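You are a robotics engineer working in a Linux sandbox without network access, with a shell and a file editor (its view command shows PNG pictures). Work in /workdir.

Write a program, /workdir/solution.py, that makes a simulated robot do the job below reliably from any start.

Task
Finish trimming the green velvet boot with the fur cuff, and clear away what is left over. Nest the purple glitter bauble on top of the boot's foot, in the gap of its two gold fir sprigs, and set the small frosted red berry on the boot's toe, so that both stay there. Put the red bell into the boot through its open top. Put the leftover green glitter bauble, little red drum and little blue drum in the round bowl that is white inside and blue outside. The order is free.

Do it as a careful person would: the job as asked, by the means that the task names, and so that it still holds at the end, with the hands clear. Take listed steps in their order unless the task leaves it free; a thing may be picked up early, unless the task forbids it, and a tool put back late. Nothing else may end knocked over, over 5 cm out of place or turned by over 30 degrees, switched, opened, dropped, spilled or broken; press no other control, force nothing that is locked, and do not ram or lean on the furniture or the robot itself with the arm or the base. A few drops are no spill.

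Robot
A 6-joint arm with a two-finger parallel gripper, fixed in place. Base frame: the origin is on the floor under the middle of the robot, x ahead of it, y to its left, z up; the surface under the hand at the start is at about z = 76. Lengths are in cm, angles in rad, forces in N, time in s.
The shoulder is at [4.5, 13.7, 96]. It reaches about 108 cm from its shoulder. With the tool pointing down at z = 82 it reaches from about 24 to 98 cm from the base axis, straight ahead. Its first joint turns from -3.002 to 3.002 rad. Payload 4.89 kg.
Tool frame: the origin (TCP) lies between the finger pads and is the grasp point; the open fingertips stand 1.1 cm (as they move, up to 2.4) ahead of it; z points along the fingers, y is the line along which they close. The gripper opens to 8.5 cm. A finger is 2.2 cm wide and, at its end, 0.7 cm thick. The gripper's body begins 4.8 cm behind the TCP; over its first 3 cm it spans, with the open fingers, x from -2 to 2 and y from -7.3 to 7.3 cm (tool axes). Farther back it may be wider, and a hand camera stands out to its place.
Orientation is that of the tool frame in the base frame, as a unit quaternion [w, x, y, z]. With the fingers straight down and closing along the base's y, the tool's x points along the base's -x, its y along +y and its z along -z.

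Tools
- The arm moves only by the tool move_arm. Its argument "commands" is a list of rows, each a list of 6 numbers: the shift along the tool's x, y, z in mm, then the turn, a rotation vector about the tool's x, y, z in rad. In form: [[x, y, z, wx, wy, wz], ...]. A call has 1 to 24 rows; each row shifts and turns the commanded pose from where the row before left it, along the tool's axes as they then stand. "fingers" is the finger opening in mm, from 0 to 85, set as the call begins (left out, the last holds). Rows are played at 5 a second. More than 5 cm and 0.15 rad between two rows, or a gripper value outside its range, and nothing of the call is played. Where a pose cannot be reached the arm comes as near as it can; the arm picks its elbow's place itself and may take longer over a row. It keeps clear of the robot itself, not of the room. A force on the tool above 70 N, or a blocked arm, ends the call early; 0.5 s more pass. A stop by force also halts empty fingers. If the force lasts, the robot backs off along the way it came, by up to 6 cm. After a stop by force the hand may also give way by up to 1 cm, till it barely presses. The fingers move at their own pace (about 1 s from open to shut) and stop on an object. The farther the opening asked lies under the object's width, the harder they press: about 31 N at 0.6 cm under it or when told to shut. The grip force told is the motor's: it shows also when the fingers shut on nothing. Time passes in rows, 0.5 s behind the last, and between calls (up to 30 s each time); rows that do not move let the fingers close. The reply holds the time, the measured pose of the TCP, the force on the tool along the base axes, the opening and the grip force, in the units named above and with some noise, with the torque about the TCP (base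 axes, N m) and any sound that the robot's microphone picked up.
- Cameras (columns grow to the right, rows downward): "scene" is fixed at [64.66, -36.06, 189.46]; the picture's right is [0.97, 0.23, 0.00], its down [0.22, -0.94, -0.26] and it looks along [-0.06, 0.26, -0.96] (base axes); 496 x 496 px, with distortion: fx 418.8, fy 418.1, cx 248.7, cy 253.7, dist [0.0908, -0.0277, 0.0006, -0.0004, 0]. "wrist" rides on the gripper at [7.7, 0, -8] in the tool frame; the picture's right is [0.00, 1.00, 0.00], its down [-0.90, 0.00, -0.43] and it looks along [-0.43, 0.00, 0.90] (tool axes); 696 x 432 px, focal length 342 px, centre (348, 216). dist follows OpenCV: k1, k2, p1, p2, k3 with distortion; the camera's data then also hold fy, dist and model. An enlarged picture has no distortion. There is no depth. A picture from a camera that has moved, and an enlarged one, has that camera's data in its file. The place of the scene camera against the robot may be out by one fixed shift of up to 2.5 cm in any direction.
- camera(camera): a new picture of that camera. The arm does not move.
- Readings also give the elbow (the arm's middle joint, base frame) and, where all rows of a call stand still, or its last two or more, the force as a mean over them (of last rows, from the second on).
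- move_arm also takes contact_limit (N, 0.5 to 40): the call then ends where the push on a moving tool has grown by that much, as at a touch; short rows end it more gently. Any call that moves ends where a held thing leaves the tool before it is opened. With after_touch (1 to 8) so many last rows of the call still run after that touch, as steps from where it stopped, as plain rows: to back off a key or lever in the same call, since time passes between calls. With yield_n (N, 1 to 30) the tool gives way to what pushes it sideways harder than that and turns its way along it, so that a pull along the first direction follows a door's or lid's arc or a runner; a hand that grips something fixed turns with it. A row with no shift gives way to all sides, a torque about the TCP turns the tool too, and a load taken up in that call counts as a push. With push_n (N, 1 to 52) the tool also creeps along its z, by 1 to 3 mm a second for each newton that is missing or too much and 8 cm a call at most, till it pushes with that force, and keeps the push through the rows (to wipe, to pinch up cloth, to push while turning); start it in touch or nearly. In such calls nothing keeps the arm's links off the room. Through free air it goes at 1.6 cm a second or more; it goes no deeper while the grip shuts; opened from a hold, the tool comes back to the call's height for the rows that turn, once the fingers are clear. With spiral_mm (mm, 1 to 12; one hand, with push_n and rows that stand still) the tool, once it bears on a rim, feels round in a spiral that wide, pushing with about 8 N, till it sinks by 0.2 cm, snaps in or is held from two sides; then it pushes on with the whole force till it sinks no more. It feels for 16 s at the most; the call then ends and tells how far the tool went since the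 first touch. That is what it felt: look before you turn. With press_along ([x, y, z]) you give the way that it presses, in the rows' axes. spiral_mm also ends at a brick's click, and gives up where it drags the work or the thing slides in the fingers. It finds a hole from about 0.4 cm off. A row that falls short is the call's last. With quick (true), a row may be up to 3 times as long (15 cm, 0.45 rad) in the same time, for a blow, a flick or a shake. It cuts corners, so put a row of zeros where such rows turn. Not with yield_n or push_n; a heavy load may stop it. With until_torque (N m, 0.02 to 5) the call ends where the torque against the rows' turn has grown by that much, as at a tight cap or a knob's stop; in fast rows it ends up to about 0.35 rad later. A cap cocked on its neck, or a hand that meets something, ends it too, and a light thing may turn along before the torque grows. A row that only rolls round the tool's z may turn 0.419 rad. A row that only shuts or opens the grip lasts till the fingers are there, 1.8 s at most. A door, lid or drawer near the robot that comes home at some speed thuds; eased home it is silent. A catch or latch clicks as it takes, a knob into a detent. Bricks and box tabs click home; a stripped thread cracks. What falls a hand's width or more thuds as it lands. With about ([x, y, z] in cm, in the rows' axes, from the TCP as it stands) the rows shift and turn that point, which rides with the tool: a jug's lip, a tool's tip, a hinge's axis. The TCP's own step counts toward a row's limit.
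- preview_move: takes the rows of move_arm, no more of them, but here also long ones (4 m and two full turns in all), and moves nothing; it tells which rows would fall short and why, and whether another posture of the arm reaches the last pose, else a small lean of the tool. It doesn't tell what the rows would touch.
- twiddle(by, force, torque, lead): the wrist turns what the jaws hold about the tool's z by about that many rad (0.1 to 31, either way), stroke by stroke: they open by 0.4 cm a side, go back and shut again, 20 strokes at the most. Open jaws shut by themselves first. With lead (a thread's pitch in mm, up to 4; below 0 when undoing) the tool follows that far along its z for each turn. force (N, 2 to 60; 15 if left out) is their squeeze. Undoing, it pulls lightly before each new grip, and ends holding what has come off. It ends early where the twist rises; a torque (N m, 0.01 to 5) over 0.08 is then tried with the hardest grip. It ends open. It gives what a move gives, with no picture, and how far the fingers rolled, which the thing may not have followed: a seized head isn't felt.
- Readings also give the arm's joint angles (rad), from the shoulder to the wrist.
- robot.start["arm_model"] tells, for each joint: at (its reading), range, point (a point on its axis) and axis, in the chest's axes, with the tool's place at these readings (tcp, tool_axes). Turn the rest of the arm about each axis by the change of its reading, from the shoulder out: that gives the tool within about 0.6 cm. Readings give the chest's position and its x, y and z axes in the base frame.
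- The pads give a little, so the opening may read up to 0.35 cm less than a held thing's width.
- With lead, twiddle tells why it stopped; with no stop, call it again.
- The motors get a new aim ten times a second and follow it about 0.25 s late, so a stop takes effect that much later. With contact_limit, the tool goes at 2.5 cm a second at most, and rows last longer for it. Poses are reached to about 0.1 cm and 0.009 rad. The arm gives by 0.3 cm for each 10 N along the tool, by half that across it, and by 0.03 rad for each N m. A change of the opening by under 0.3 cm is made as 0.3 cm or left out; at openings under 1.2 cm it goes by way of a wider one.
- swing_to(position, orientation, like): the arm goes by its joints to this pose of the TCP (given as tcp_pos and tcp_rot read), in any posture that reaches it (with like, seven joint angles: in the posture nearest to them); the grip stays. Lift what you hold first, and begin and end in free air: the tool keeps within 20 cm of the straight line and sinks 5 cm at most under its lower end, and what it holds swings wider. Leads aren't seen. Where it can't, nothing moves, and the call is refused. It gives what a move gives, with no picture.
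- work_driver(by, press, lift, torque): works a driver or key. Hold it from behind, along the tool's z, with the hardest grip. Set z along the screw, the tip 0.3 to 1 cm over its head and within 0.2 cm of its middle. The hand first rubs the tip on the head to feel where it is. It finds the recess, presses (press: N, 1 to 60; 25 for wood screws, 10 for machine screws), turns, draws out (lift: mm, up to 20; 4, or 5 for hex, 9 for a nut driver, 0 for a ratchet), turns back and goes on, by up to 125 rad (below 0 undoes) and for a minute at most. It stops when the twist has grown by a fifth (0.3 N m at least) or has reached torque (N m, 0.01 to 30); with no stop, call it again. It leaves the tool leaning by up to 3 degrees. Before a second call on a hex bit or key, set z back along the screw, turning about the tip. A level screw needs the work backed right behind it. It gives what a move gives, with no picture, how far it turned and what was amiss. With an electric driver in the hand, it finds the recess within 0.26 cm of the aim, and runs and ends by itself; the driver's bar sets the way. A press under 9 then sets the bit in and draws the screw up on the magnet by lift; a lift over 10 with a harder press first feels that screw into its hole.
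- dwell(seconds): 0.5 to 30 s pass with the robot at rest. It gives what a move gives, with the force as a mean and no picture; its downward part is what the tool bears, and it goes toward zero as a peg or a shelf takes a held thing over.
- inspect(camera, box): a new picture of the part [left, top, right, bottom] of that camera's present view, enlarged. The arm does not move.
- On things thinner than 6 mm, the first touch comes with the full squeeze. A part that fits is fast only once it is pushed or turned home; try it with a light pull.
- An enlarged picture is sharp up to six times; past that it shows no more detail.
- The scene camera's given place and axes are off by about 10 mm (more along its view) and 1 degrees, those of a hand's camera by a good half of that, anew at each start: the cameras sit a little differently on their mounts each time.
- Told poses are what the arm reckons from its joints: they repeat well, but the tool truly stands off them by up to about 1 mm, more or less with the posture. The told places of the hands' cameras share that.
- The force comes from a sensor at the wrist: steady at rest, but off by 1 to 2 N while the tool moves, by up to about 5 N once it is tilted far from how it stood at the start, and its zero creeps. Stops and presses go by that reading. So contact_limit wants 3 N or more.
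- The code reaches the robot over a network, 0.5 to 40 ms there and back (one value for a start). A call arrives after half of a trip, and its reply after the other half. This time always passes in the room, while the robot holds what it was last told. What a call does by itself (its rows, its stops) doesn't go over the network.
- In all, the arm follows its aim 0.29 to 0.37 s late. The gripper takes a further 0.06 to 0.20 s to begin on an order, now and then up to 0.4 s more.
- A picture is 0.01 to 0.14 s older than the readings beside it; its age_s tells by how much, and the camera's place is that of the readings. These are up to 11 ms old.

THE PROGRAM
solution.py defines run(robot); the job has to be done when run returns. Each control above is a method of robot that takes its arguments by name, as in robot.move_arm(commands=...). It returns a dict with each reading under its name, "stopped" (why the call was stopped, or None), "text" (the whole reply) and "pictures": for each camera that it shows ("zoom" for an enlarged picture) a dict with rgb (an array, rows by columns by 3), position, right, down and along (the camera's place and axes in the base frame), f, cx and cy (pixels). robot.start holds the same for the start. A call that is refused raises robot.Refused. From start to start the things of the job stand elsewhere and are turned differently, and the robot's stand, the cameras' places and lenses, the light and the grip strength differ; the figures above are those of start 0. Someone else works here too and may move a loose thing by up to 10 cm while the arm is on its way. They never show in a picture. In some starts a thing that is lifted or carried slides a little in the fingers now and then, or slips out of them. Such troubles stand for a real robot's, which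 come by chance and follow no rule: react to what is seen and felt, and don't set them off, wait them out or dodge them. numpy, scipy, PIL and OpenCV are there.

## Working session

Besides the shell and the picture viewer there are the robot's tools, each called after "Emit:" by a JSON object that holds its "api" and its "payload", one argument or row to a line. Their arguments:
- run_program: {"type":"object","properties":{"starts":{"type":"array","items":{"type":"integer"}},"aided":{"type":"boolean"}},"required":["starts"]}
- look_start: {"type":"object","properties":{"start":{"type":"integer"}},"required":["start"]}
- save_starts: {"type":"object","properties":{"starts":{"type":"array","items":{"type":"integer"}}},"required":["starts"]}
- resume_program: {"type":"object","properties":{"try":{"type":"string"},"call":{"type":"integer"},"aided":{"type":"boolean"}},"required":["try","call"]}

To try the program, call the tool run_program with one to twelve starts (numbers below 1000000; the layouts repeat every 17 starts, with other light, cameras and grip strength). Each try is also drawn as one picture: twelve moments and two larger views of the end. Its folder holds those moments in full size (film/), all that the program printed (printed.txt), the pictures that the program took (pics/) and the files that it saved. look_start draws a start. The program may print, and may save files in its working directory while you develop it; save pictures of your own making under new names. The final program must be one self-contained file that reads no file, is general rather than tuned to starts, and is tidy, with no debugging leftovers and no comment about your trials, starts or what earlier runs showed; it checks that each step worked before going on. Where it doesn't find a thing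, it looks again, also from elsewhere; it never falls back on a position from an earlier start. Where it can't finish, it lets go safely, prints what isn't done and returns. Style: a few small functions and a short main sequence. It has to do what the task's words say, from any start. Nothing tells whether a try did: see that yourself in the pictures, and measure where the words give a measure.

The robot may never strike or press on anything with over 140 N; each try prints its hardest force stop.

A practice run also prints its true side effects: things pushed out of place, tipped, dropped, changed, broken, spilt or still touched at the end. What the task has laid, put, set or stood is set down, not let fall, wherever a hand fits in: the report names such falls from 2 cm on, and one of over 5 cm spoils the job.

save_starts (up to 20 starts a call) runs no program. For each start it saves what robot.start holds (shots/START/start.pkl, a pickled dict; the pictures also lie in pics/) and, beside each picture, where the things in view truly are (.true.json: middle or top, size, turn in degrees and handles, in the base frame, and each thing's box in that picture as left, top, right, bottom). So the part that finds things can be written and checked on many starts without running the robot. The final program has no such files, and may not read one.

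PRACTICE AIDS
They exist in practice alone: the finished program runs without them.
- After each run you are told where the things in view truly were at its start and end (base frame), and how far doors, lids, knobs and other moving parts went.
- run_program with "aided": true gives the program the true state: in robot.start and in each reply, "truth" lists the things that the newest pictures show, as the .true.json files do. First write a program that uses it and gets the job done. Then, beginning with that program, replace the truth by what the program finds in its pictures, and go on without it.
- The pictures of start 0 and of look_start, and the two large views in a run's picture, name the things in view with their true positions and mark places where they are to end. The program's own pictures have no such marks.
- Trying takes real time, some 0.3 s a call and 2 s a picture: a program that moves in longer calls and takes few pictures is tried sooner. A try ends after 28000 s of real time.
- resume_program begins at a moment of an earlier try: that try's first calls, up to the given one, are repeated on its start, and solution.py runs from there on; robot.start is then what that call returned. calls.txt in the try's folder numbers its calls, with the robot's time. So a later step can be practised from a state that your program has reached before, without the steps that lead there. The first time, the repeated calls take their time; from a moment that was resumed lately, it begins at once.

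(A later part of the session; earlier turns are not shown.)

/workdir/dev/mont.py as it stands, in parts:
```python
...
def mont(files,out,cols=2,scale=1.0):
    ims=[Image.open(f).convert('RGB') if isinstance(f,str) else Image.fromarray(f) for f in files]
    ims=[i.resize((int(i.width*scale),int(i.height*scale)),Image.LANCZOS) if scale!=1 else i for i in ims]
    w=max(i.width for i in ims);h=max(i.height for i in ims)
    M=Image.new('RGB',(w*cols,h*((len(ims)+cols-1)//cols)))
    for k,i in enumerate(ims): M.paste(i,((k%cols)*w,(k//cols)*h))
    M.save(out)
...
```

View /workdir/view/a.png

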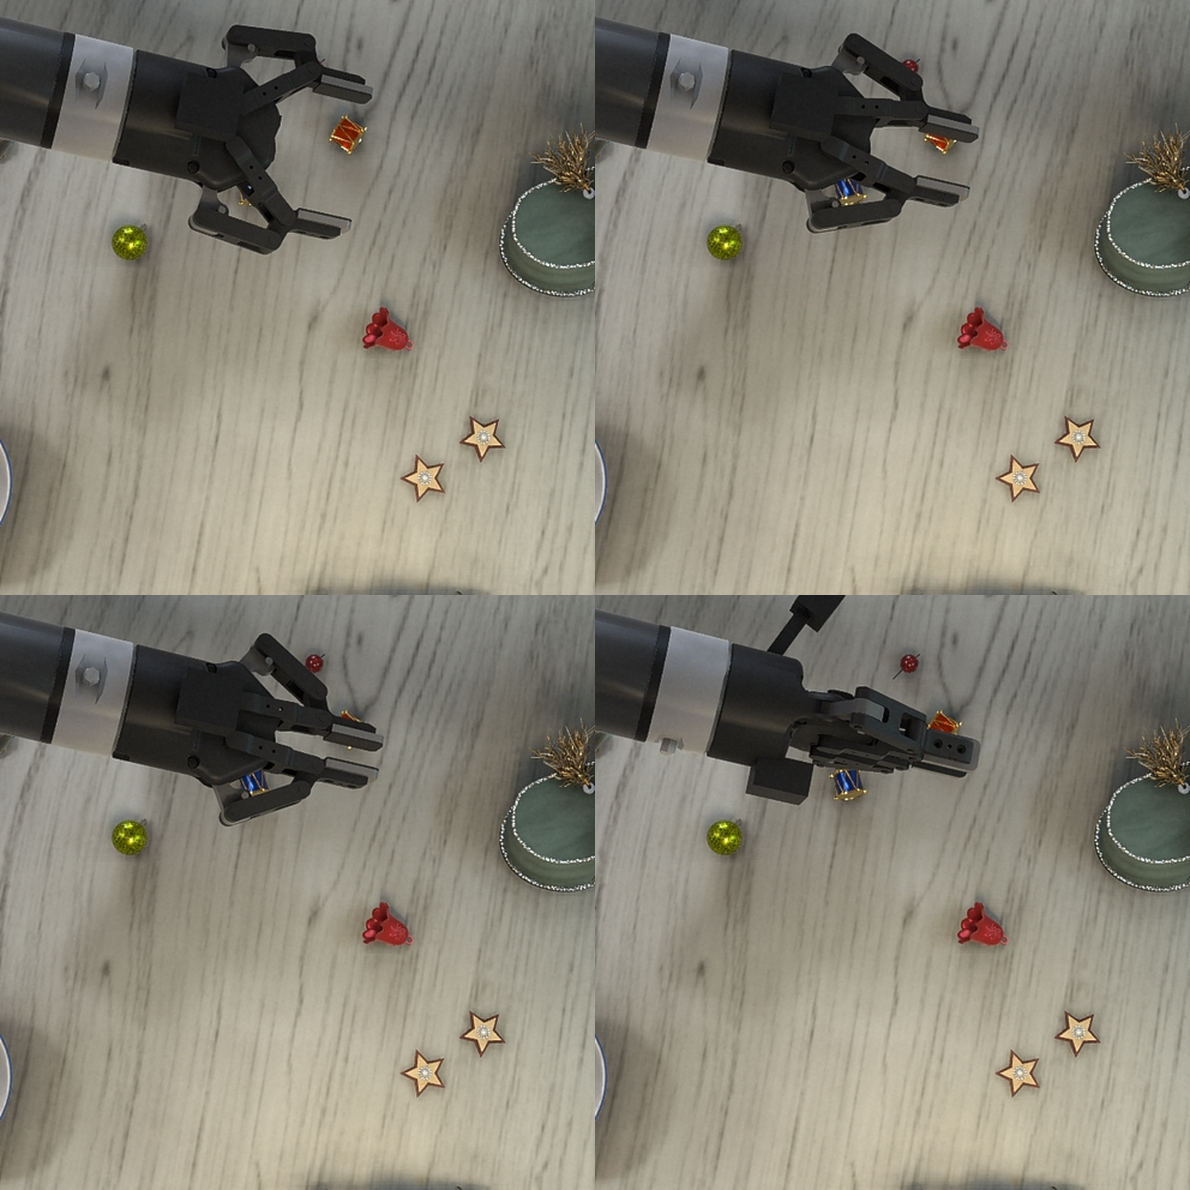

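```bash
cd /workdir && df -h . | tail -1 && cat > dev/base.py <<'EOF'
import cv2
import numpy as np
from scipy.optimize import least_squares, minimize
from scipy.spatial.transform import Rotation

TABLE = 76.0
TRAVEL = 95.5
UP = np.array([0.0, 0.0, 1.0])
SHOULDER = np.array([6.0, 0.0, 96.0])
CAMERA = np.array([7.7, 0.0, -8.0])
FOOT = TABLE + 6.0
RIM = TABLE + 13.0


def wrap(angle):
    return (angle + np.pi) % (2 * np.pi) - np.pi


def heading(v):
    return np.arctan2(v[..., 1], v[..., 0])


def level(angle):
    return np.stack([np.cos(angle), np.sin(angle), np.zeros_like(angle)], -1)


def spin(angle):
    return Rotation.from_rotvec(np.multiply.outer(angle, UP)).as_matrix()


def placed(points, pose):
    """Points given in a thing's own frame, in the base frame; pose is (x, y, yaw)."""
    return np.asarray(points, float) @ spin(pose[2]).T + [pose[0], pose[1], 0]


def oval(u, v, z, a, b, power=2.0, n=48):
    t = np.linspace(0, 2 * np.pi, n, endpoint=False)
    r = (abs(np.cos(t) / a) ** power + abs(np.sin(t) / b) ** power) ** (-1 / power)
    return level(t) * r[:, None] + [u, v, z]


def pointing(yaw, lean=(0.0, 0.0, 0.0)):
    """Fingers down, the camera behind them as seen along yaw, then leant by a rotation vector."""
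    return Rotation.from_rotvec(lean).as_matrix() @ spin(yaw) @ np.diag([-1.0, 1.0, -1.0])


def orientations(yaw):
    """Tool orientations to choose from: all round from yaw, upright and leaning every way."""
    leans = [np.zeros(3)] + [a * level(yaw + t) for a in np.arange(0.08, 0.7, 0.08)
                             for t in np.arange(12) * np.pi / 6]
    yaws = yaw + np.arange(36) * np.pi / 18
    return np.concatenate([pointing(yaws, lean) for lean in leans])


def posture(p, R):
    """First joint's angle, distance from shoulder to wrist and last joint's angle at a pose."""
    wrist = p - 24.2 * R[..., 2] - SHOULDER
    first = heading(wrist) - np.arcsin(np.minimum(1, 13.35 / np.hypot(wrist[..., 0], wrist[..., 1])))
    side = level(first + np.pi / 2)
    back = np.cross(side, R[..., 2])
    back /= np.linalg.norm(back, axis=-1, keepdims=True)
    stretch = np.linalg.norm(wrist + 10 * back - 13.35 * side, axis=-1)
    return first, stretch, np.arctan2(-(back * R[..., 1]).sum(-1), (back * R[..., 0]).sum(-1))


def in_reach(p, R):
    _, stretch, last = posture(p, R)
    return (stretch > 17.5) & (stretch < 80.8) & (abs(last) < 2.85)


def lean_of(R):
    return np.arccos(np.clip(-R[..., 2, 2], -1, 1))


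def backed(p, R, z):
    """The place at height z from which the tool comes to p along its fingers."""
    return p + R[..., 2] * ((z - p[..., 2]) / R[..., 2, 2])[..., None]


def fingertip(opening):
    return min(2.4, np.sqrt(5.71 ** 2 - (opening / 2 - 0.5) ** 2) - 3.2)


def hand_boxes(opening):
    """The hand as boxes (low corner, high corner) in the tool frame."""
    t, w = fingertip(opening), opening / 2
    finger = [[[-1.1, w, t - 2], [1.1, w + 0.8, t]],
              [[-1.2, w, t - 4], [1.2, w + 1.4, t - 2]],
              [[-1.8, 0, t - 5.2], [1.8, w + 2.1, t - 4]],
              [[-2, 0, t - 6.6], [2, w + 3.1, t - 5.2]],
              [[-2, 0, t - 8], [2, 5.3 + w / 2, t - 6.6]],
              [[-2, 0, -12], [2, 6.4 + w / 4, t - 8]]]
    mirrored = np.sort(np.multiply(finger, [1, -1, 1]), axis=1)
    body = [[[-3.8, -3.8, -30], [3.8, 3.8, -7.5]], [[-6.2, -2, -13], [0, 2, -8.3]],
            [[4, -2, -12], [10.2, 2, -6.5]]]
    return np.concatenate([finger, mirrored, body])


def clearance(p, R, boxes, cloud):
    """Least distance between the boxes of a tool at p, R and a cloud of points."""
    local = (cloud - p) @ R
    out = np.maximum(boxes[:, None, 0] - local, local - boxes[:, None, 1])
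    return (np.linalg.norm(np.maximum(out, 0), axis=-1) + np.minimum(out.max(-1), 0)).min(initial=9.0)


class Trouble(Exception):
    """A step did not work out."""


class Arm:
    def __init__(self, robot):
        self.robot, self.state = robot, robot.start

    @property
    def pose(self):
        return (np.array(self.state["tcp_pos"], float),
                Rotation.from_quat(np.roll(self.state["tcp_rot"], -1)).as_matrix())

    def rows(self, poses, step, turn=0.14):
        (p0, R0), rows = self.pose, []
        for p1, R1 in poses:
            turning = Rotation.from_matrix(R0.T @ R1).as_rotvec()
            n = max(1, int(np.ceil(max(np.linalg.norm(p1 - p0) / step, np.linalg.norm(turning) / turn))))
            for i in range(n):
                R = R0 @ Rotation.from_rotvec(turning * i / n).as_matrix()
                rows.append([*(10 * (p1 - p0) @ R / n).tolist(), *(turning / n).tolist()])
            p0, R0 = p1, R1
        return rows

    def follow(self, poses, step=4.5, **options):
        """Moves through the poses; tells whether it got to the last without a stop."""
        rows = self.rows(poses, step)
        for i in range(0, len(rows), 24):
            self.state = self.robot.move_arm(commands=rows[i:i + 24], **options)
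            if self.state["stopped"]:
                return False
        return np.linalg.norm(self.pose[0] - poses[-1][0]) < 1.0

    def grip(self, opening):
        self.state = self.robot.move_arm(commands=[[0.0] * 6] * 3, fingers=float(10 * opening))
        return self.state["opening"]

    def route(self, p, R):
        """Poses on an arc round the robot, drawn in from the far edge of the table."""
        def polar(p, R):
            bearing, first = heading(p - SHOULDER), posture(p, R)[0]
            lean = Rotation.align_vectors([R[:, 2]], [-UP])[0]
            yaw = first + wrap(heading(-lean.inv().apply(R[:, 0])) - first)
            return np.array([bearing, np.hypot(*(p - SHOULDER)[:2]), p[2], yaw, *lean.as_rotvec() @ spin(bearing)])
        a, b = polar(*self.pose), polar(p, R)
        n = int(max(abs(b - a) * [max(a[1], b[1]), 1, 1, 30, 30, 30, 30]) / 3.2) + 1
        poses = []
        for t in np.arange(1, n + 1) / n:
            bearing, radius, z, yaw, *lean = a + (b - a) * t
            radius -= min(max(radius - 86, 0), 60 * abs(b[0] - a[0]) * min(t, 1 - t))
            q, Q = SHOULDER + radius * level(bearing), pointing(yaw, spin(bearing) @ lean)
            q[2] = z
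            stretch = posture(q, Q)[1]
            poses.append((q + (np.clip(stretch, 17, 81) - stretch) * level(bearing), Q))
        return poses

    def travel(self, p, R, **options):
        if not self.follow(self.route(p, R), **options):
            raise Trouble(self.state["stopped"] or "the arm fell short")

    def rise(self):
        p, R = self.pose
        if p[2] < TRAVEL - 0.5 and not self.follow([(backed(p, R, TRAVEL), R)], step=3):
            raise Trouble(self.state["stopped"] or "the arm fell short")

    def choose(self, p, R, cost, boxes=None, cloud=None, room=1.0):
        """The cheapest of the poses that is in reach, from above too, and keeps clear of the cloud."""
        above = backed(p, R, np.maximum(TRAVEL, p[:, 2]))
        cost = np.where(in_reach(p, R) & in_reach(above, R), cost, np.inf)
        cost += 0.03 * abs(posture(p, R)[2] - posture(*self.pose)[2])
        ranked = []
        for i in np.argsort(cost)[:600]:
            if not np.isfinite(cost[i]) or len(ranked) > 8 and cost[i] > sorted(ranked)[3][0]:
                break
            gap = room if cloud is None else clearance(p[i], R[i], boxes, cloud)
            ranked.append((cost[i] + 2 * max(0, 1 - gap / room) ** 2, i, gap))
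        for total, i, gap in sorted(ranked)[:12]:
            path = self.route(above[i], R[i])[-1:] + [(p[i], R[i])]
            if p[i, 2] >= TRAVEL or np.hypot(*(p[i] - SHOULDER)[:2]) > 35 or "fall short" not in self.robot.preview_move(commands=self.rows(self.route(above[i], R[i])[::-3][::-1] + [(p[i], R[i])], 99, 9))["text"]:
                LOG('choose', round(total, 2), 'gap', round(gap, 2), 'lean', round(float(lean_of(R[i])), 2), 'roll', round(float(R[i][2, 1]), 2), np.round(posture(p[i], R[i]), 2))
                return p[i], R[i]
        raise Trouble("it is out of reach")


def boot_cloud(pose):
    foot = [oval(0, -0.2, z, 10.3, 3.9, 2.8, 70) for z in (TABLE + 1, TABLE + 3.5, FOOT)]
    shaft = [oval(-4.9, -0.15, z, 4.5, 3.7, 2.5, 56) for z in np.arange(FOOT + 1, RIM + 0.1, 1)]
    cuff = [oval(-4.7, -0.1, z, 5.8, 4.8, 2.5, 56) for z in (RIM - 4, RIM - 2.7, RIM - 1.4, RIM - 0.2)]
    sprigs = [np.linspace([*root, FOOT + 0.5], np.add([*tip, FOOT + 1.5], spread), 8)
              for root, tip in (((1.6, 1.6), (2.9, 5.5)), ((3.3, -2.1), (4.7, -6.0)))
              for spread in ((-1.3, 0, 0), (1.3, 0, 0), (-0.7, 0, 1.2), (0.7, 0, 1.2))]
    return placed(np.concatenate(foot + shaft + cuff + sprigs), pose)


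def bowl_cloud(pose):
    return placed(np.concatenate([oval(0, 0, TABLE + z, r, r) for r, z in ((4.3, 1.8), (5.6, 3.6), (6.45, 5.5))]), pose)


def ball_cloud(centre, r):
    return centre + np.concatenate([oval(0, 0, r * np.sin(t), r * np.cos(t), r * np.cos(t), n=14) for t in (0, 0.6, 1.2)])
EOF
cat > dev/aided.py <<'EOF'

import json
def LOG(*a): print(*a)
KIND={'bell':dict(z=1.35,w=2.45,open=4.6,depth=0.9,r=2.1),'berry':dict(z=.8,w=1.6,open=3.6,depth=0.55,r=.8),
 'purple':dict(z=1.5,w=3,open=5,depth=0.8,r=1.5),'green':dict(z=1.5,w=3,open=5,depth=0.8,r=1.5),'drum':dict(z=1.25,w=2.2,open=4.6,depth=0.8,r=1.6)}
class Spy:
    def __init__(s,robot):
        s.robot=robot; s.start=robot.start; s.log=[]; s.last={}; s.label=''; s.n=0; s.note(robot.start)
    def note(s,r):
        things=[t for t in r.get('truth',[]) if t['name'] in('glitter bauble','frosted craft berry','drum ornament','bell ornament','cereal bowl','velvet boot ornament')]
        s.things=things
        if r.get('pictures'): s.log.append(dict(label=s.label,n=s.n,truth=things,tcp=r.get('tcp_pos'),opening=r.get('opening')))
        if r.get('stopped'): print('  STOP',s.n,r['stopped'][:110],r.get('tcp_pos'),r.get('ft_force'),r.get('opening'))
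        for l in r['text'].split('\n'):
            if 'reach' in l and 'every' not in l or 'sound' in l or 'heard' in l: print('  TEXT',s.n,l[:200])
    def __getattr__(s,k):
        def f(**kw):
            s.n+=1; r=getattr(s.robot,k)(**kw); s.note(r); return r
        return f

def run(robot):
    robot=Spy(robot)
    try: job(robot)
    finally: json.dump(robot.log,open('log.json','w'))

def job(robot):
    a=Arm(robot)
    names={'bell':'bell ornament','berry':'frosted craft berry','boot':'velvet boot ornament','bowl':'cereal bowl','purple':'glitter bauble','green':'glitter bauble','drum1':'drum ornament','drum2':'drum ornament'}
    pos={}
    for k,n in names.items():
        L=[t for t in robot.things if t['name']==n]; pos[k]=L[1 if k in('green','drum2') else 0]
    def truth(k):
        L=[t for t in robot.things if t['name']==names[k]]
        twin={'purple':'green','green':'purple','drum1':'drum2','drum2':'drum1'}.get(k)
        if twin and len(L)==2: t=L[1 if k in('green','drum2') else 0]
        elif twin:
            if not L or np.linalg.norm(np.subtract(L[0]['centre'],pos[twin]['centre']))<1: return pos[k]
            t=L[0]
        elif L: t=L[0]
        else: return pos[k]
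        d=np.linalg.norm(np.subtract(t['centre'],pos[k]['centre']))
        if d>0.15: print('   ',k,'now',t['centre'],t['yaw'],t['tilt'],'moved',round(d,1),'call',robot.n)
        pos[k]=t; return t
    def pose(k): t=truth(k); return np.array([*t['centre'][:2],np.radians(t['yaw'])])
    def snap(label,at=None,size=8):
        robot.label=label
        if at is None: return robot.camera(camera='wrist')
        p,R=a.pose; q=(at-p)@R-CAMERA; d=q@[-0.429,0,0.903]
        u,v=348+342.3*q[1]/d,216+342.3*(q@[-0.903,0,-0.429])/d; h=max(36,342.3*size/2/d)
        u=np.clip(u,h*1.6,696-h*1.6); v=np.clip(v,h,432-h)
        return robot.inspect(camera='wrist',box=[int(u-h*1.6),int(v-h),int(u+h*1.6),int(v+h)])
    def look(point,z,slant=np.zeros(3),off=0.2):
        R=orientations(heading(point-SHOULDER)); ray=R@[-np.sin(off),0,np.cos(off)]
        eye=R@CAMERA; p=point-ray*((point[2]-z-eye[:,2])/ray[:,2])[:,None]-eye
        want=(slant-UP)/np.linalg.norm(slant-UP)
        far=np.maximum(0,np.hypot(*(p+eye-SHOULDER)[:,:2].T)-92)
        p[:,2]=z
        a.travel(*a.choose(p,R,np.arccos(np.clip(ray@want,-1,1))+0.8*lean_of(R)+0.05*far))
    def see_boot(label):
        b=pose('boot'); look(placed([2,0,FOOT+1],b),100,-0.2*level(b[2]),0.3); snap(label); return pose('boot')
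    def see_bowl(label):
        b=pose('bowl'); look(placed([0,0,TABLE+4],b),97,off=0.3); snap(label); return pose('bowl')
    def world(skip):
        C=[boot_cloud(pose('boot')),bowl_cloud(pose('bowl'))]
        for k in pos:
            if k not in('boot','bowl',skip): C.append(ball_cloud(np.array(pos[k]['centre']),KIND[k.strip('12')]['r']))
        return np.concatenate(C)
    def near(cloud,p): return cloud[np.hypot(*(cloud-p)[:,:2].T)<20]
    def pick(k):
        K=KIND[k.strip('12')]
        a.grip(8.5) if a.state['opening']<8 else None
        look(np.array(truth(k)['centre']),TRAVEL); snap('look '+k); snap('zoom '+k,np.array(truth(k)['centre']),7)
        t=truth(k); yaw=np.radians(t['yaw']); c=np.array(t['centre'])
        if k=='bell': c=c+0.7*level(yaw); c[2]+=1.35-1.7
        if k in('purple','green'): c=c-0.35*level(yaw)
        if k=='berry': c=c-0.35*level(yaw)
        R=orientations(yaw)
        axis=level(yaw)@R
        if k.startswith('drum'): mis=np.arccos(np.clip(abs(axis[:,1]),0,1))*3; mis=np.minimum(mis,0.4+3*np.arcsin(np.clip(abs(axis[:,1]),0,1)))
        elif k=='bell': mis=3*np.arcsin(np.clip(abs(axis[:,1]),0,1))
        else: mis=1.5*np.arcsin(np.clip(abs(axis[:,1]),0,1))**2+(axis[:,0]>0)*(k!='green')*0.6*(k=='purple')
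        sag=1.1*abs(R[:,2,0])+(K['open']/2+0.7)*abs(R[:,2,1])
        depth=np.minimum(K['depth'],(K['z']-0.25-sag)/-R[:,2,2])
        p=c-R[...,2]*(fingertip(K['w'])-depth)[:,None]
        cost=mis+lean_of(R)+3*(K['depth']-depth)+np.where(depth<0.15,np.inf,0)
        p,R=a.choose(p,R,cost,hand_boxes(K['open']),near(world(k),c),1.2)
        a.travel(backed(p,R,TRAVEL),R,fingers=10*K['open'])
        a.follow([(p-4*R[:,2],R)]); snap('hover '+k)
        if np.linalg.norm(np.subtract(truth(k)['centre'],t['centre']))>0.5: raise Trouble('moved')
        if not a.follow([(p,R)],contact_limit=6): raise Trouble('touched')
        w=a.grip(0); print('  grip',w,a.state['gripper_force']); truth(k)
        if w<1: raise Trouble('empty')
        a.rise(); snap('held '+k); t=truth(k); print('  in hand',((np.array(t['centre'])-a.pose[0])@a.pose[1]).round(2),a.state['opening'])
        return (c-p)@R, level(yaw)@R
    def put(k,p,R,slack,gap=1.2):
        a.travel(backed(p,R,TRAVEL),R); 
        if not a.follow([(p-3.5*R[:,2],R)],step=3): raise Trouble('stop')
        snap('over '+k); t=truth(k); truth('boot'); truth('bowl'); print('  in hand',((np.array(t['centre'])-a.pose[0])@a.pose[1]).round(2),a.state['opening'])
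        a.follow([(p-0.8*R[:,2],R)],contact_limit=4) and a.follow([(p+0.2*R[:,2]*(k!='bell'),R)],step=0.15,contact_limit=3)
        print('  down',((a.pose[0]-p)@R).round(2)); truth(k)
        a.grip(a.state['opening']+slack); truth(k)
        a.follow([(a.pose[0]-3*R[:,2],R)],step=0.7); a.rise(); snap('left '+k); truth(k);truth('boot'); truth('bowl')
    def into_boot(k,held,axis):
        b=see_boot('carry boot')
        R0=orientations(b[2]); P=[];RR=[];C=[]
        mid=held-0.7*axis
        for deep in (1,2,3,4,4.7):
            rim=placed([-4.9,-0.15,RIM],b)
            P.append(rim+R0[...,2]*deep-R0@mid);RR.append(R0);C.append(2*lean_of(R0)-0.25*deep+0.3*abs(level(b[2])@R0)[:,0])
        boxes=np.concatenate([hand_boxes(3.3),[[mid-[1.9,1.9,3],mid+[1.9,1.9,1.5]]]])
        put(k,*a.choose(np.concatenate(P),np.concatenate(RR),np.concatenate(C),boxes,near(boot_cloud(b),rim),0.9),0.8)
    def onto_boot(k,held,axis):
        K=KIND[k]; b=see_boot('carry boot')
        spot=placed({'purple':[4.25,0.2,FOOT+1.5],'berry':[7.7,-0.4,FOOT+0.8]}[k],b)
        R=orientations(b[2]); p=spot-R@held; ax=R@axis
        sag=1.1*abs(R[:,2,0])+(K['w']/2+1.1)*abs(R[:,2,1]); low=(p+R[...,2]*2.4)[:,2]-sag-FOOT
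        p[:,2]+=np.maximum(0,0.1-low)
        cost=lean_of(R)+3*np.maximum(0,0.1-low)+0.15*(1-R[...,0]@level(b[2]))+(k=='purple')*0.3*(1+ax@level(b[2]))+abs(ax[:,2])
        cloud=near(world(k),spot); cloud=cloud[cloud[:,2]>FOOT+0.1]
        put(k,*a.choose(p,R,cost,hand_boxes(K['w']+0.6),cloud,0.9),0.6)
    def into_bowl(k,held,axis):
        b=see_bowl('carry bowl'); b[2]=heading(np.r_[b[:2],0]-SHOULDER)
        u,v,z,turn={'drum1':(-1.5,0,2.1,0),'drum2':(1.5,0,2.1,0),'green':(0,2.7,2.6,np.pi/2)}[k]
        R=orientations(b[2]); spot=placed([u,v,TABLE+z],b)
        put(k,*a.choose(spot-R@held,R,lean_of(R)+2*abs(R[...,1]@level(b[2]+turn))),0.7)
    for i in range(3):
        for j in range(3):
            robot.label='tile'; robot.inspect(camera='scene',box=[152*i,152*j,152*i+192,152*j+192])
    mid=np.median([pos[k]['centre'] for k in pos],0); mid[2]=TABLE; az=heading(mid-SHOULDER)
    for dy,z,lean in ((-1.2,100,0),(0,96,0.25),(1.2,104,0),(0,104,-0.15)):
        R=pointing(az+dy,-lean*level(az+dy+np.pi/2)); ray=R@[-0.33,0,0.94]; eye=R@CAMERA
        a.travel(mid-ray*(mid[2]-z-eye[2])/ray[2]-eye,R); snap('cal')
    see_boot('boot'); see_bowl('bowl')
    for k,dest in (('bell',into_boot),('drum1',into_bowl),('drum2',into_bowl),('green',into_bowl),('purple',onto_boot),('berry',onto_boot)):
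        for attempt in range(3):
            print('==',k,robot.n,a.state['time'])
            try:
                dest(k,*pick(k)); break
            except Trouble as e:
                print('TROUBLE',e,a.state['opening'])
                robot.label='scene'; robot.dwell(seconds=2); robot.camera(camera='scene'); truth(k)
                a.grip(min(8.5,a.state['opening']+1)); a.rise()
    a.grip(8.5); see_bowl('end bowl'); b=see_boot('end boot'); snap('end zoom',placed([5,0,FOOT],b),12)
    for k in('purple','berry'): print('END',k,((np.array(truth(k)['centre'])-[*b[:2],0])@spin(b[2])).round(2),truth(k)['tilt'])
    look(placed([-4.9,0,TABLE+6],b),100); snap('end inside',placed([-4.9,0,TABLE+6],b),12)
EOF
cat dev/base.py dev/aided.py > solution.py
```

```text
/dev/vda        252G  1.5G   80G   2% /
```

Emit:
{"api": "run_program", "payload": {
  "starts": [0,13],
  "aided": true
}}

```text
start 0: the program ran to its end; ended at 228 s after 177 calls; force stops 0; side effects: none; picture: runs/005_start0/film.png
truly, at the start (base frame, cm): glitter bauble middle [30.8, 10.4, 77.5], turned 106.0 degrees; gap between the sprigs top [91.7, 4.7, 82.0], turned -52.0 degrees; frosted craft berry middle [66.1, 1.8, 76.8], turned 12.0 degrees; boot toe top [93.0, 2.0, 82.0], turned -52.0 degrees; bell ornament middle [101.4, -33.7, 77.7], turned -77.0 degrees; velvet boot ornament middle [89.0, 7.8, 82.6], turned -52.0 degrees; drum ornament middle [65.3, 18.0, 77.3], turned 150.0 degrees; cereal bowl middle [32.4, -17.3, 78.7], turned -170.0 degrees; drum ornament middle [51.6, 1.5, 77.3], turned 112.0 degrees; glitter bauble middle [40.8, 15.7, 77.5], turned 103.0 degrees
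truly, at the end (base frame, cm): glitter bauble middle [95.1, 3.6, 83.8], turned 7.0 degrees; gap between the sprigs top [91.9, 4.9, 82.0], turned -51.0 degrees; frosted craft berry middle [95.4, 0.9, 82.6], turned 25.0 degrees; boot toe top [93.3, 2.3, 82.0], turned -51.0 degrees; bell ornament middle [86.5, 12.6, 78.1], turned -163.0 degrees; velvet boot ornament middle [89.2, 8.0, 82.6], turned -51.0 degrees; drum ornament middle [31.0, -16.5, 78.1], turned 56.0 degrees; cereal bowl middle [32.6, -17.0, 78.7], turned -170.0 degrees; drum ornament middle [33.6, -18.3, 78.1], turned 56.0 degrees; glitter bauble middle [34.0, -15.0, 78.5], turned 52.0 degrees; gold fir sprig middle [93.7, 8.0, 83.6], turned -51.0 degrees; gold fir sprig middle [88.8, 1.6, 83.4], turned -51.0 degrees; velvet offcut middle [76.1, 31.8, 76.1], its own corners [[74.6, 21.7, 76.1], [85.7, 31.6, 76.1], [77.7, 41.4, 76.1], [66.5, 31.6, 76.2]], 100% lying open; drums drawer middle [102.7, 36.1, 86.8], slid to 0.0 (shut 0.0, open 11.5); baubles drawer middle [102.7, 36.1, 79.2], slid to 0.0 (shut 0.0, open 11.5); ribbon spool middle [103.7, 47.0, 93.1], turned -90.0 degrees
truly, parts that move: fill light switch turns from -12 (shut) to 12 (open) degrees: 12 at the start, 12 to 12 on the way, 12 at the end; drums drawer slides from 0 (shut) to 115 (open) mm: 0 at the start, 0 to 0 on the way, 0 at the end; baubles drawer slides from 0 (shut) to 115 (open) mm: 0 at the start, 0 to 0 on the way, 0 at the end; glue gun stand turns from 55 (shut) to 0 (open) degrees: -0 at the start, -0 to -0 on the way, -0 at the end; glue gun feed collar slides from 0 (shut) to 4 (open) mm: -0 at the start, -0 to -0 on the way, -0 at the end; berries drawer slides from 0 (shut) to 115 (open) mm: 0 at the start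, 0 to 0 on the way, 0 at the end; glue gun switch turns from -12 (shut) to 12 (open) degrees: 12 at the start, 12 to 12 on the way, 12 at the end; glue gun trigger turns from 0 (shut) to 20 (open) degrees: -0 at the start, -0 to -0 on the way, -0 at the end
31.3
    green now [40.8, 15.7, 93.9] 103.0 1 moved 16.4 call 114
  in hand [-0.38 -0.02  1.61] 2.96
choose 0.25 gap 1.0 lean 0.24 roll 0.0 [-0.7  31.55 -1.69]
choose 0.01 gap 1.0 lean 0.0 roll 0.0 [-0.93 20.53 -1.92]
    green now [34.1, -14.7, 82.6] 57.0 2 moved 33.1 call 120
  in hand [-0.39 -0.12  1.08] 2.96
  down [-0.02 -0.03  0.21]
    green now [34.2, -14.7, 78.9] 57.0 2 moved 3.7 call 122
    green now [34.0, -15.0, 78.5] 52.0 41 moved 0.5 call 123
    bowl now [32.6, -17.0, 78.7] -170.0 0 moved 0.4 call 126
== purple 126 156.6
choose 0.17 gap 1.0 lean 0.16 roll 0.0 [ 0.23 27.6  -1.74]
choose 0.09 gap 9.0 lean 0.08 roll 0.08 [-0.1  17.57 -1.95]
  grip 2.96 30.5
    purple now [32.0, 10.8, 93.9] 106.0 0 moved 16.4 call 138
  in hand [-0.4  -0.01  1.6 ] 2.96
choose 0.1 gap 1.0 lean 0.08 roll -0.0 [-5.000e-02  7.695e+01 -2.220e+00]
choose 0.7 gap 0.38 lean 0.0 roll 0.0 [-0.1  76.02 -2.69]
    purple now [91.5, 4.9, 87.3] 148.0 4 moved 60.2 call 143
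  in hand [-0.33 -0.08  1.26] 2.96
  STOP 144 stopped in row 1: the force on the tool changed by as much as was asked; the commanded pose now lies on the ro [91.78, 4.57, 86.4] [0.0, -0.8, 1.6] 2.96
  down [ 0.01  0.   -1.3 ]
    purple now [91.5, 4.8, 85.2] 148.0 4 moved 2.1 call 144
    purple now [95.0, 3.4, 83.8] -3.0 117 moved 4.0 call 145
    boot now [89.2, 8.0, 82.6] -51.0 0 moved 0.3 call 148
== berry 148 182.9
choose 0.17 gap 1.0 lean 0.16 roll 0.0 [-0.14 46.35 -2.79]
choose 0.07 gap 9.0 lean 0.0 roll 0.0 [-0.2  48.76 -0.41]
  grip 1.64 30.5
    berry now [66.0, 1.8, 93.7] 12.0 1 moved 16.9 call 159
  in hand [-0.28 -0.01  1.83] 1.64
choose 0.15 gap 1.0 lean 0.08 roll -0.0 [-5.000e-02  7.718e+01 -2.220e+00]
choose 2.08 gap 0.06 lean 0.08 roll -0.01 [-0.15 76.08 -1.  ]
    berry now [93.8, 1.8, 86.4] 49.0 4 moved 28.7 call 164
  in hand [-0.32 -0.07  1.75] 1.64
  STOP 165 stopped in row 1: the force on the tool changed by as much as was asked; the commanded pose now lies on the ro [93.57, 1.53, 86.67] [0.0, -0.2, 2.0] 1.64
  down [-0.02 -0.08 -2.03]
    berry now [93.9, 1.8, 85.0] 49.0 6 moved 1.4 call 165
    berry now [95.4, 0.9, 82.6] 25.0 106 moved 3.0 call 166
choose 0.26 gap 1.0 lean 0.24 roll -0.0 [-0.71 35.64 -1.17]
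choose 0.12 gap 1.0 lean 0.08 roll -0.0 [-5.000e-02  7.718e+01 -2.220e+00]
    purple now [95.1, 3.6, 83.8] 7.0 116 moved 0.2 call 175
END purple [ 7.13  1.82 83.8 ] 116
END berry [ 9.42  0.35 82.6 ] 106
choose 0.17 gap 1.0 lean 0.16 roll 0.0 [ 7.000e-02  7.104e+01 -2.170e+00]

start 13: the program crashed; ended at 25 s after 21 calls; force stops 0; side effects: none; picture: runs/005_start13/film.png
truly, at the start (base frame, cm): glitter bauble middle [15.6, -51.9, 77.5], turned 0.0 degrees; gap between the sprigs top [72.4, -72.5, 82.0], turned 71.0 degrees; frosted craft berry middle [51.3, -69.8, 76.8], turned -70.0 degrees; boot toe top [73.9, -69.9, 82.0], turned 71.0 degrees; bell ornament middle [35.9, -55.1, 77.7], turned 16.0 degrees; velvet boot ornament middle [71.3, -76.5, 82.6], turned 71.0 degrees; drum ornament middle [51.9, -31.5, 77.3], turned 27.0 degrees; cereal bowl middle [2.7, -54.4, 78.7], turned 41.0 degrees; drum ornament middle [59.9, -43.3, 77.3], turned -103.0 degrees; glitter bauble middle [42.1, -28.2, 77.5], turned 41.0 degrees
truly, at the end (base frame, cm): glitter bauble middle [15.6, -51.9, 77.5], turned 0.0 degrees; gap between the sprigs top [72.4, -72.5, 82.0], turned 71.0 degrees; frosted craft berry middle [51.3, -69.8, 76.8], turned -70.0 degrees; boot toe top [73.9, -69.9, 82.0], turned 71.0 degrees; bell ornament middle [35.9, -55.1, 77.7], turned 16.0 degrees; velvet boot ornament middle [71.3, -76.5, 82.6], turned 71.0 degrees; drum ornament middle [51.9, -31.5, 77.3], turned 27.0 degrees; cereal bowl middle [2.7, -54.4, 78.7], turned 41.0 degrees; drum ornament middle [59.9, -43.3, 77.3], turned -103.0 degrees; glitter bauble middle [42.1, -28.2, 77.5], turned 41.0 degrees; hot glue stick middle [27.6, -78.0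, 83.4], turned -34.0 degrees; glue gun middle [28.5, -78.7, 80.0], turned -34.0 degrees; glue gun cord middle [7.7, -90.7, 76.6]; wooden star middle [37.4, -71.9, 76.5], turned 145.0 degrees
truly, parts that move: glue gun switch turns from -12 (shut) to 12 (open) degrees: 12 at the start, 12 to 12 on the way, 12 at the end; glue gun trigger turns from 0 (shut) to 20 (open) degrees: -0 at the start, -0 to -0 on the way, -0 at the end; drums drawer slides from 0 (shut) to 115 (open) mm: 0 at the start, 0 to 0 on the way, 0 at the end; glue gun stand turns from 55 (shut) to 0 (open) degrees: -0 at the start, -0 to -0 on the way, -0 at the end; baubles drawer slides from 0 (shut) to 115 (open) mm: 0 at the start, 0 to 0 on the way, 0 at the end
choose 0.56 gap 1.0 lean 0.32 roll 0.31 [-1.   79.46  1.43]
choose 0.26 gap 1.0 lean 0.24 roll -0.0 [-2.07 45.56  1.66]
  TEXT 21 out of reach, approached as far as the arm can: row 3 (row 3: the arm would meet the robot's body; short by 1.4 cm and 0.035 rad)
Traceback (most recent call last):
  File "solution.py", line 228, in run
    try: job(robot)
         ~~~^^^^^^^
  File "solution.py", line 338, in job
    see_boot('boot'); see_bowl('bowl')
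                      ~~~~~~~~^^^^^^^^
  File "solution.py", line 267, in see_bowl
    b=pose('bowl'); look(placed([0,0,TABLE+4],b),97,off=0.3); snap(label); return pose('bowl')
                    ~~~~^^^^^^^^^^^^^^^^^^^^^^^^^^^^^^^^^^^^
  File "solution.py", line 263, in look
    a.travel(*a.choose(p,R,np.arccos(np.clip(ray@want,-1,1))+0.8*lean_of(R)+0.05*far))
    ~~~~~~~~^^^^^^^^^^^^^^^^^^^^^^^^^^^^^^^^^^^^^^^^^^^^^^^^^^^^^^^^^^^^^^^^^^^^^^^^^^
  File "solution.py", line 164, in travel
    raise Trouble(self.state["stopped"] or "the arm fell short")
<run_path>.Trouble: the arm fell short
```

```bash
cd /workdir && cat > dev/runs.py <<'EOF'
import json,glob,os,numpy as np
from PIL import Image
def load(run):
    log=json.load(open(f'{run}/log.json')); files=sorted(glob.glob(f'{run}/pics/*.png'))
    files=[f for f in files if not f.endswith('000_wrist.png')]
    assert len(files)==len(log),(len(files),len(log))
    for e,f in zip(log,files): e['file']=f
    return log
def picture(f):
    p=json.load(open(f[:-4]+'.json')); p={k:(np.array(v) if isinstance(v,list) else v) for k,v in p.items()}
    p['rgb']=np.array(Image.open(f).convert('RGB')); return p
EOF
python3 - <<'EOF'
import sys; sys.path.insert(0,'dev')
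from runs import *; from mont import mont
L=load('runs/005_start0')
mont([e['file'] for e in L if e['label'] in('over purple','left purple','end zoom','end inside','over bell','zoom bell')],'view/a.png',3,0.7)
EOF
cat dev/base.py > solution.py; cat >> solution.py <<'EOF'
def LOG(*a): pass
def run(robot):
    import json
    a=Arm(robot)
    def boot(r):
        b=[t for t in r['truth'] if t['name']=='velvet boot ornament'][0]; return np.array([*b['centre'][:2],np.radians(b['yaw'])])
    b=boot(robot.start); a.grip(0)
    out=[]
    for side,us,vs in ((1,np.arange(2.5,6.1,0.7),np.arange(0.5,5.1,0.75)),(-1,np.arange(2.5,7.6,0.7),-np.arange(0.5,5.1,0.75))):
        d=level(b[2]+side*np.radians(-35))
        R=pointing(b[2]+np.pi, 0.4*np.cross(UP,d))
        corners=np.array([[x,y,2.4] for x in(-1.1,1.1) for y in(-0.7,0.7)]); c=corners[np.argmin((corners@R.T)[:,2])]
        a.rise(); a.travel(placed([6,0,TRAVEL],b),R); robot.camera(camera='wrist')
        for u in us:
            row=[]
            for v in vs:
                top=placed([u,v,85.8],b)-R@c
                a.follow([(top,R)]); ok=a.follow([(top-4.1*UP,R)],step=0.25,contact_limit=2.5)
                p,Q=a.pose; z=(p+Q@c)[2]; a.follow([(top,R)])
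                row.append('%5.1f%s'%(z,'*' if ok else ' ')); out.append((u,v,z))
                nb=boot(a.state)
                if abs(nb-b).max()>0.15: print('boot',nb); b=nb
            print('u=%.1f'%u,' '.join(row))
    a.rise()
EOF
```

```text
(no output)
```

View /workdir/view/a.png

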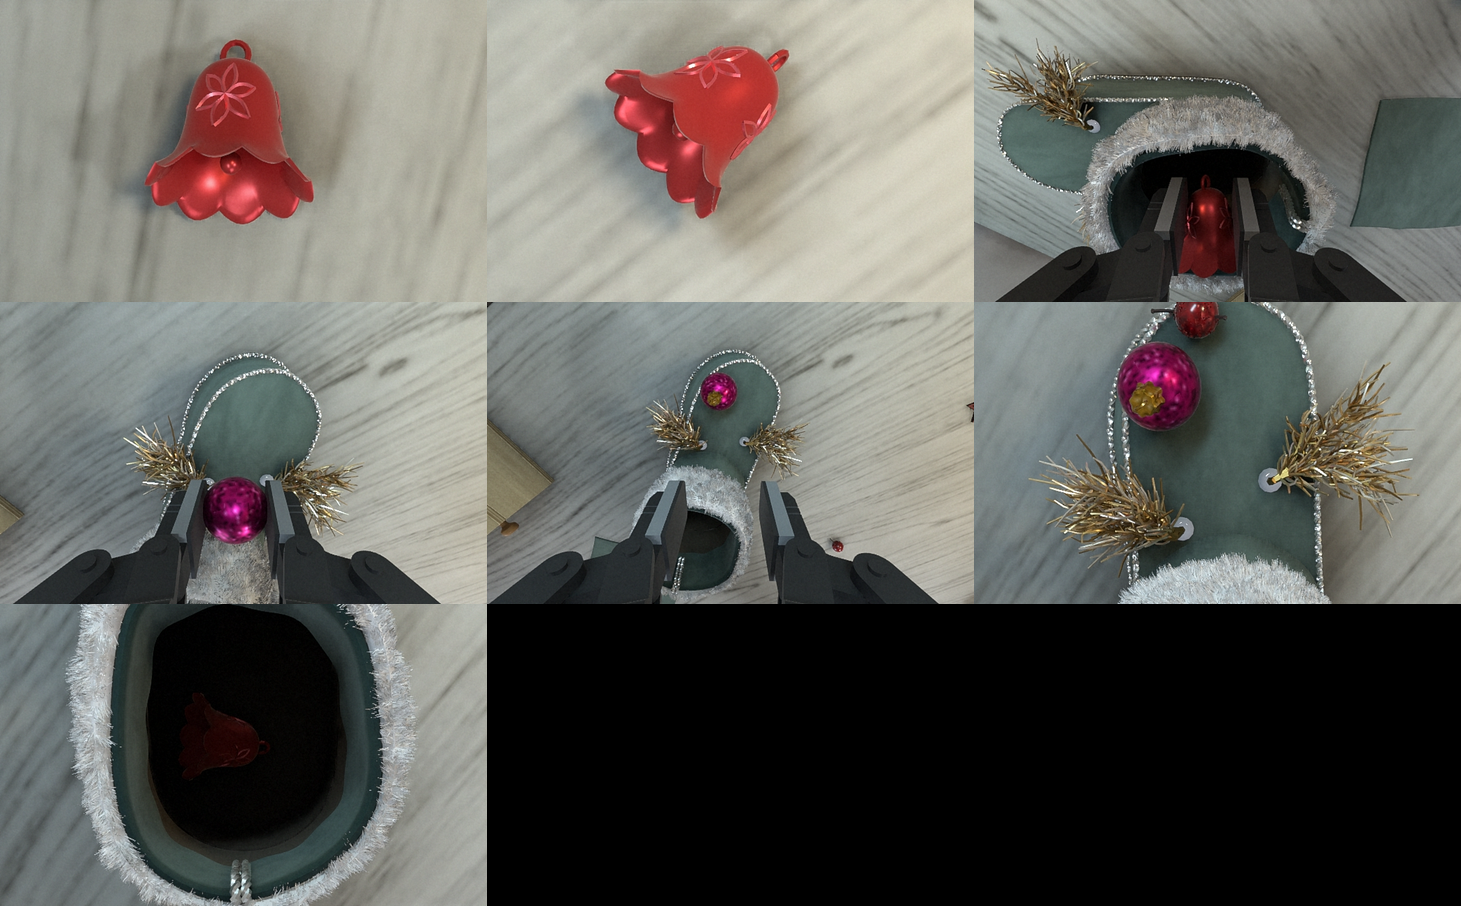

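Emit:
{"api": "run_program", "payload": {
  "starts": [4],
  "aided": true
}}

```text
start 4: the program ran to its end; ended at 472 s after 301 calls; force stops 0; side effects: none; picture: runs/006_start4/film.png
truly, at the start (base frame, cm): glitter bauble middle [31.1, 2.3, 77.5], turned -21.0 degrees; gap between the sprigs top [82.0, 2.6, 82.0], turned -154.0 degrees; frosted craft berry middle [57.6, 13.3, 76.8], turned -126.0 degrees; boot toe top [79.1, 1.8, 82.0], turned -154.0 degrees; bell ornament middle [67.8, -8.3, 77.7], turned -14.0 degrees; velvet boot ornament middle [85.6, 4.6, 82.6], turned -154.0 degrees; drum ornament middle [61.6, 8.1, 77.3], turned 156.0 degrees; cereal bowl middle [34.0, -26.4, 78.7], turned -63.0 degrees; drum ornament middle [54.5, 2.1, 77.3], turned 112.0 degrees; glitter bauble middle [45.2, -3.9, 77.5], turned 70.0 degrees
truly, at the end (base frame, cm): gap between the sprigs top [83.4, 3.2, 82.0], turned -150.0 degrees; boot toe top [80.5, 2.3, 82.0], turned -150.0 degrees; bell ornament middle [67.8, -8.3, 77.7], turned -14.0 degrees; velvet boot ornament middle [86.8, 5.4, 82.6], turned -150.0 degrees; cereal bowl middle [34.0, -26.4, 78.7], turned -63.0 degrees; drum ornament middle [54.5, 2.1, 77.3], turned 112.0 degrees; gold fir sprig middle [80.6, 6.8, 83.4], turned -150.0 degrees; gold fir sprig middle [86.1, 0.9, 83.6], turned -150.0 degrees; wooden star middle [76.5, -15.4, 76.5], turned -158.0 degrees; wooden star middle [72.2, -19.4, 76.5], turned -170.0 degrees; fill light switch middle [108.3, -3.1, 78.8], turned to 12.0 degrees (shut -12.0, open 12.0); hot glue stick middle [69.7, -30.7, 83.4], turned 11.0 degrees; glue gun middle [70.8, -30.5, 80.0], turned 11.0 degrees; velvet offcut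 middle [76.1, 36.8, 76.1], its own corners [[74.6, 26.7, 76.1], [85.7, 36.6, 76.1], [77.7, 46.4, 76.1], [66.5, 36.6, 76.2]], 100% lying open
truly, parts that move: fill light switch turns from -12 (shut) to 12 (open) degrees: 12 at the start, 12 to 12 on the way, 12 at the end
boot [86.2         4.7        -2.65290046]
boot [86.8         4.7        -2.61799388]
boot [87.1         4.7        -2.60054059]
u=2.5  82.7   83.9   84.7   84.5   83.9   83.5   83.4 
u=3.2  83.2   84.3   84.7   84.9   84.3   84.1   83.6 
boot [87.          4.5        -2.60054059]
u=3.9  83.0   84.1   84.5   84.6   84.1   84.1   84.2 
u=4.6  81.9   83.8   84.2   84.4   83.9   83.9   83.9 
u=5.3  81.9   83.6   84.0   84.1   83.4   83.6   83.7 
u=6.0  81.9*  81.9   81.9   81.9   83.1   83.3   83.5 
boot [87.5         4.7        -2.58308729]
boot [87.7         5.         -2.60054059]
boot [87.5         5.2        -2.60054059]
boot [87.2         5.2        -2.58308729]
u=2.5  81.9   82.7   81.9   81.9   81.9   83.8   84.1 
u=3.2  81.9   82.9   83.1   83.6   83.8   84.1   84.2 
u=3.9  81.9   82.7   83.2   83.4   83.6   83.8   84.0 
u=4.6  81.9   82.5   83.1   83.6   83.8   83.8   83.7 
boot [87.          5.3        -2.60054059]
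u=5.3  81.9   82.2   82.8   83.4   84.0   84.2   83.9 
u=6.0  81.9   81.9   82.8   83.4   84.0   84.3   84.5 
u=6.7  81.9   81.9   82.5   82.9   83.6   84.2   84.4 
boot [86.8         5.4        -2.60054059]
u=7.4  81.9   81.9   82.0   82.5   83.4   83.9   84.1
```

```bash
cd /workdir && cat dev/base.py > solution.py; cat >> solution.py <<'EOF'
def LOG(*a): pass
def run(robot):
    import json
    a=Arm(robot)
    def boot(r):
        T={t['name']:t for t in r['truth']}
        b=T['velvet boot ornament']; y=np.radians(b['yaw'])
        c=np.mean([b['centre'][:2],(T['gap between the sprigs']['top']-spin(y)@[4.1,0.2,0])[:2],(T['boot toe']['top']-spin(y)@[7.02,-0.4,0])[:2]],0)
        return np.array([*c,y])
    b=boot(robot.start); a.grip(0)
    out=[]
    for side,yaw,us,vs in ((1,0,np.arange(2.6,4.7,0.4),np.arange(1.6,4.7,0.5)),(-1,0,np.arange(2.6,6.3,0.7),-np.arange(1.7,4.3,0.4)),(1,0.6,np.arange(2.4,4.5,0.5),np.arange(1.5,4.1,0.8)),(-1,-0.6,np.arange(3,6.1,0.75),-np.arange(2,4.1,0.6))):
        R=pointing(b[2]+np.pi+yaw)
        c=np.array([-1.1,0.7*np.sign(R[:,1]@level(b[2]+side*np.pi/2)),2.4])
        a.rise(); a.travel(placed([6,0,TRAVEL],b),R); r=robot.camera(camera='wrist')
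        print([t for t in r['truth'] if 'sprig' in t['name']],b)
        print('v=   ',' '.join('%6.1f'%v for v in vs))
        for u in us:
            row=[]
            for v in vs:
                top=placed([u,v,85.6],b)-R@c
                a.follow([(top,R)]); ok=a.follow([(top-3.9*UP,R)],step=0.12,contact_limit=2)
                p,Q=a.pose; z=(p+Q@c)[2]; nb=boot(a.state); out.append(dict(p=p.tolist(),R=Q.tolist(),b0=b.tolist(),b1=nb.tolist(),ok=bool(ok))); a.follow([(top,R)])
                row.append('%5.1f%s'%(z,'*' if ok else ' ')); b=boot(a.state)
            print('u=%.1f'%u,' '.join(row))
    a.rise(); json.dump(out,open('probe.json','w'))
EOF
```

```text
(no output)
```

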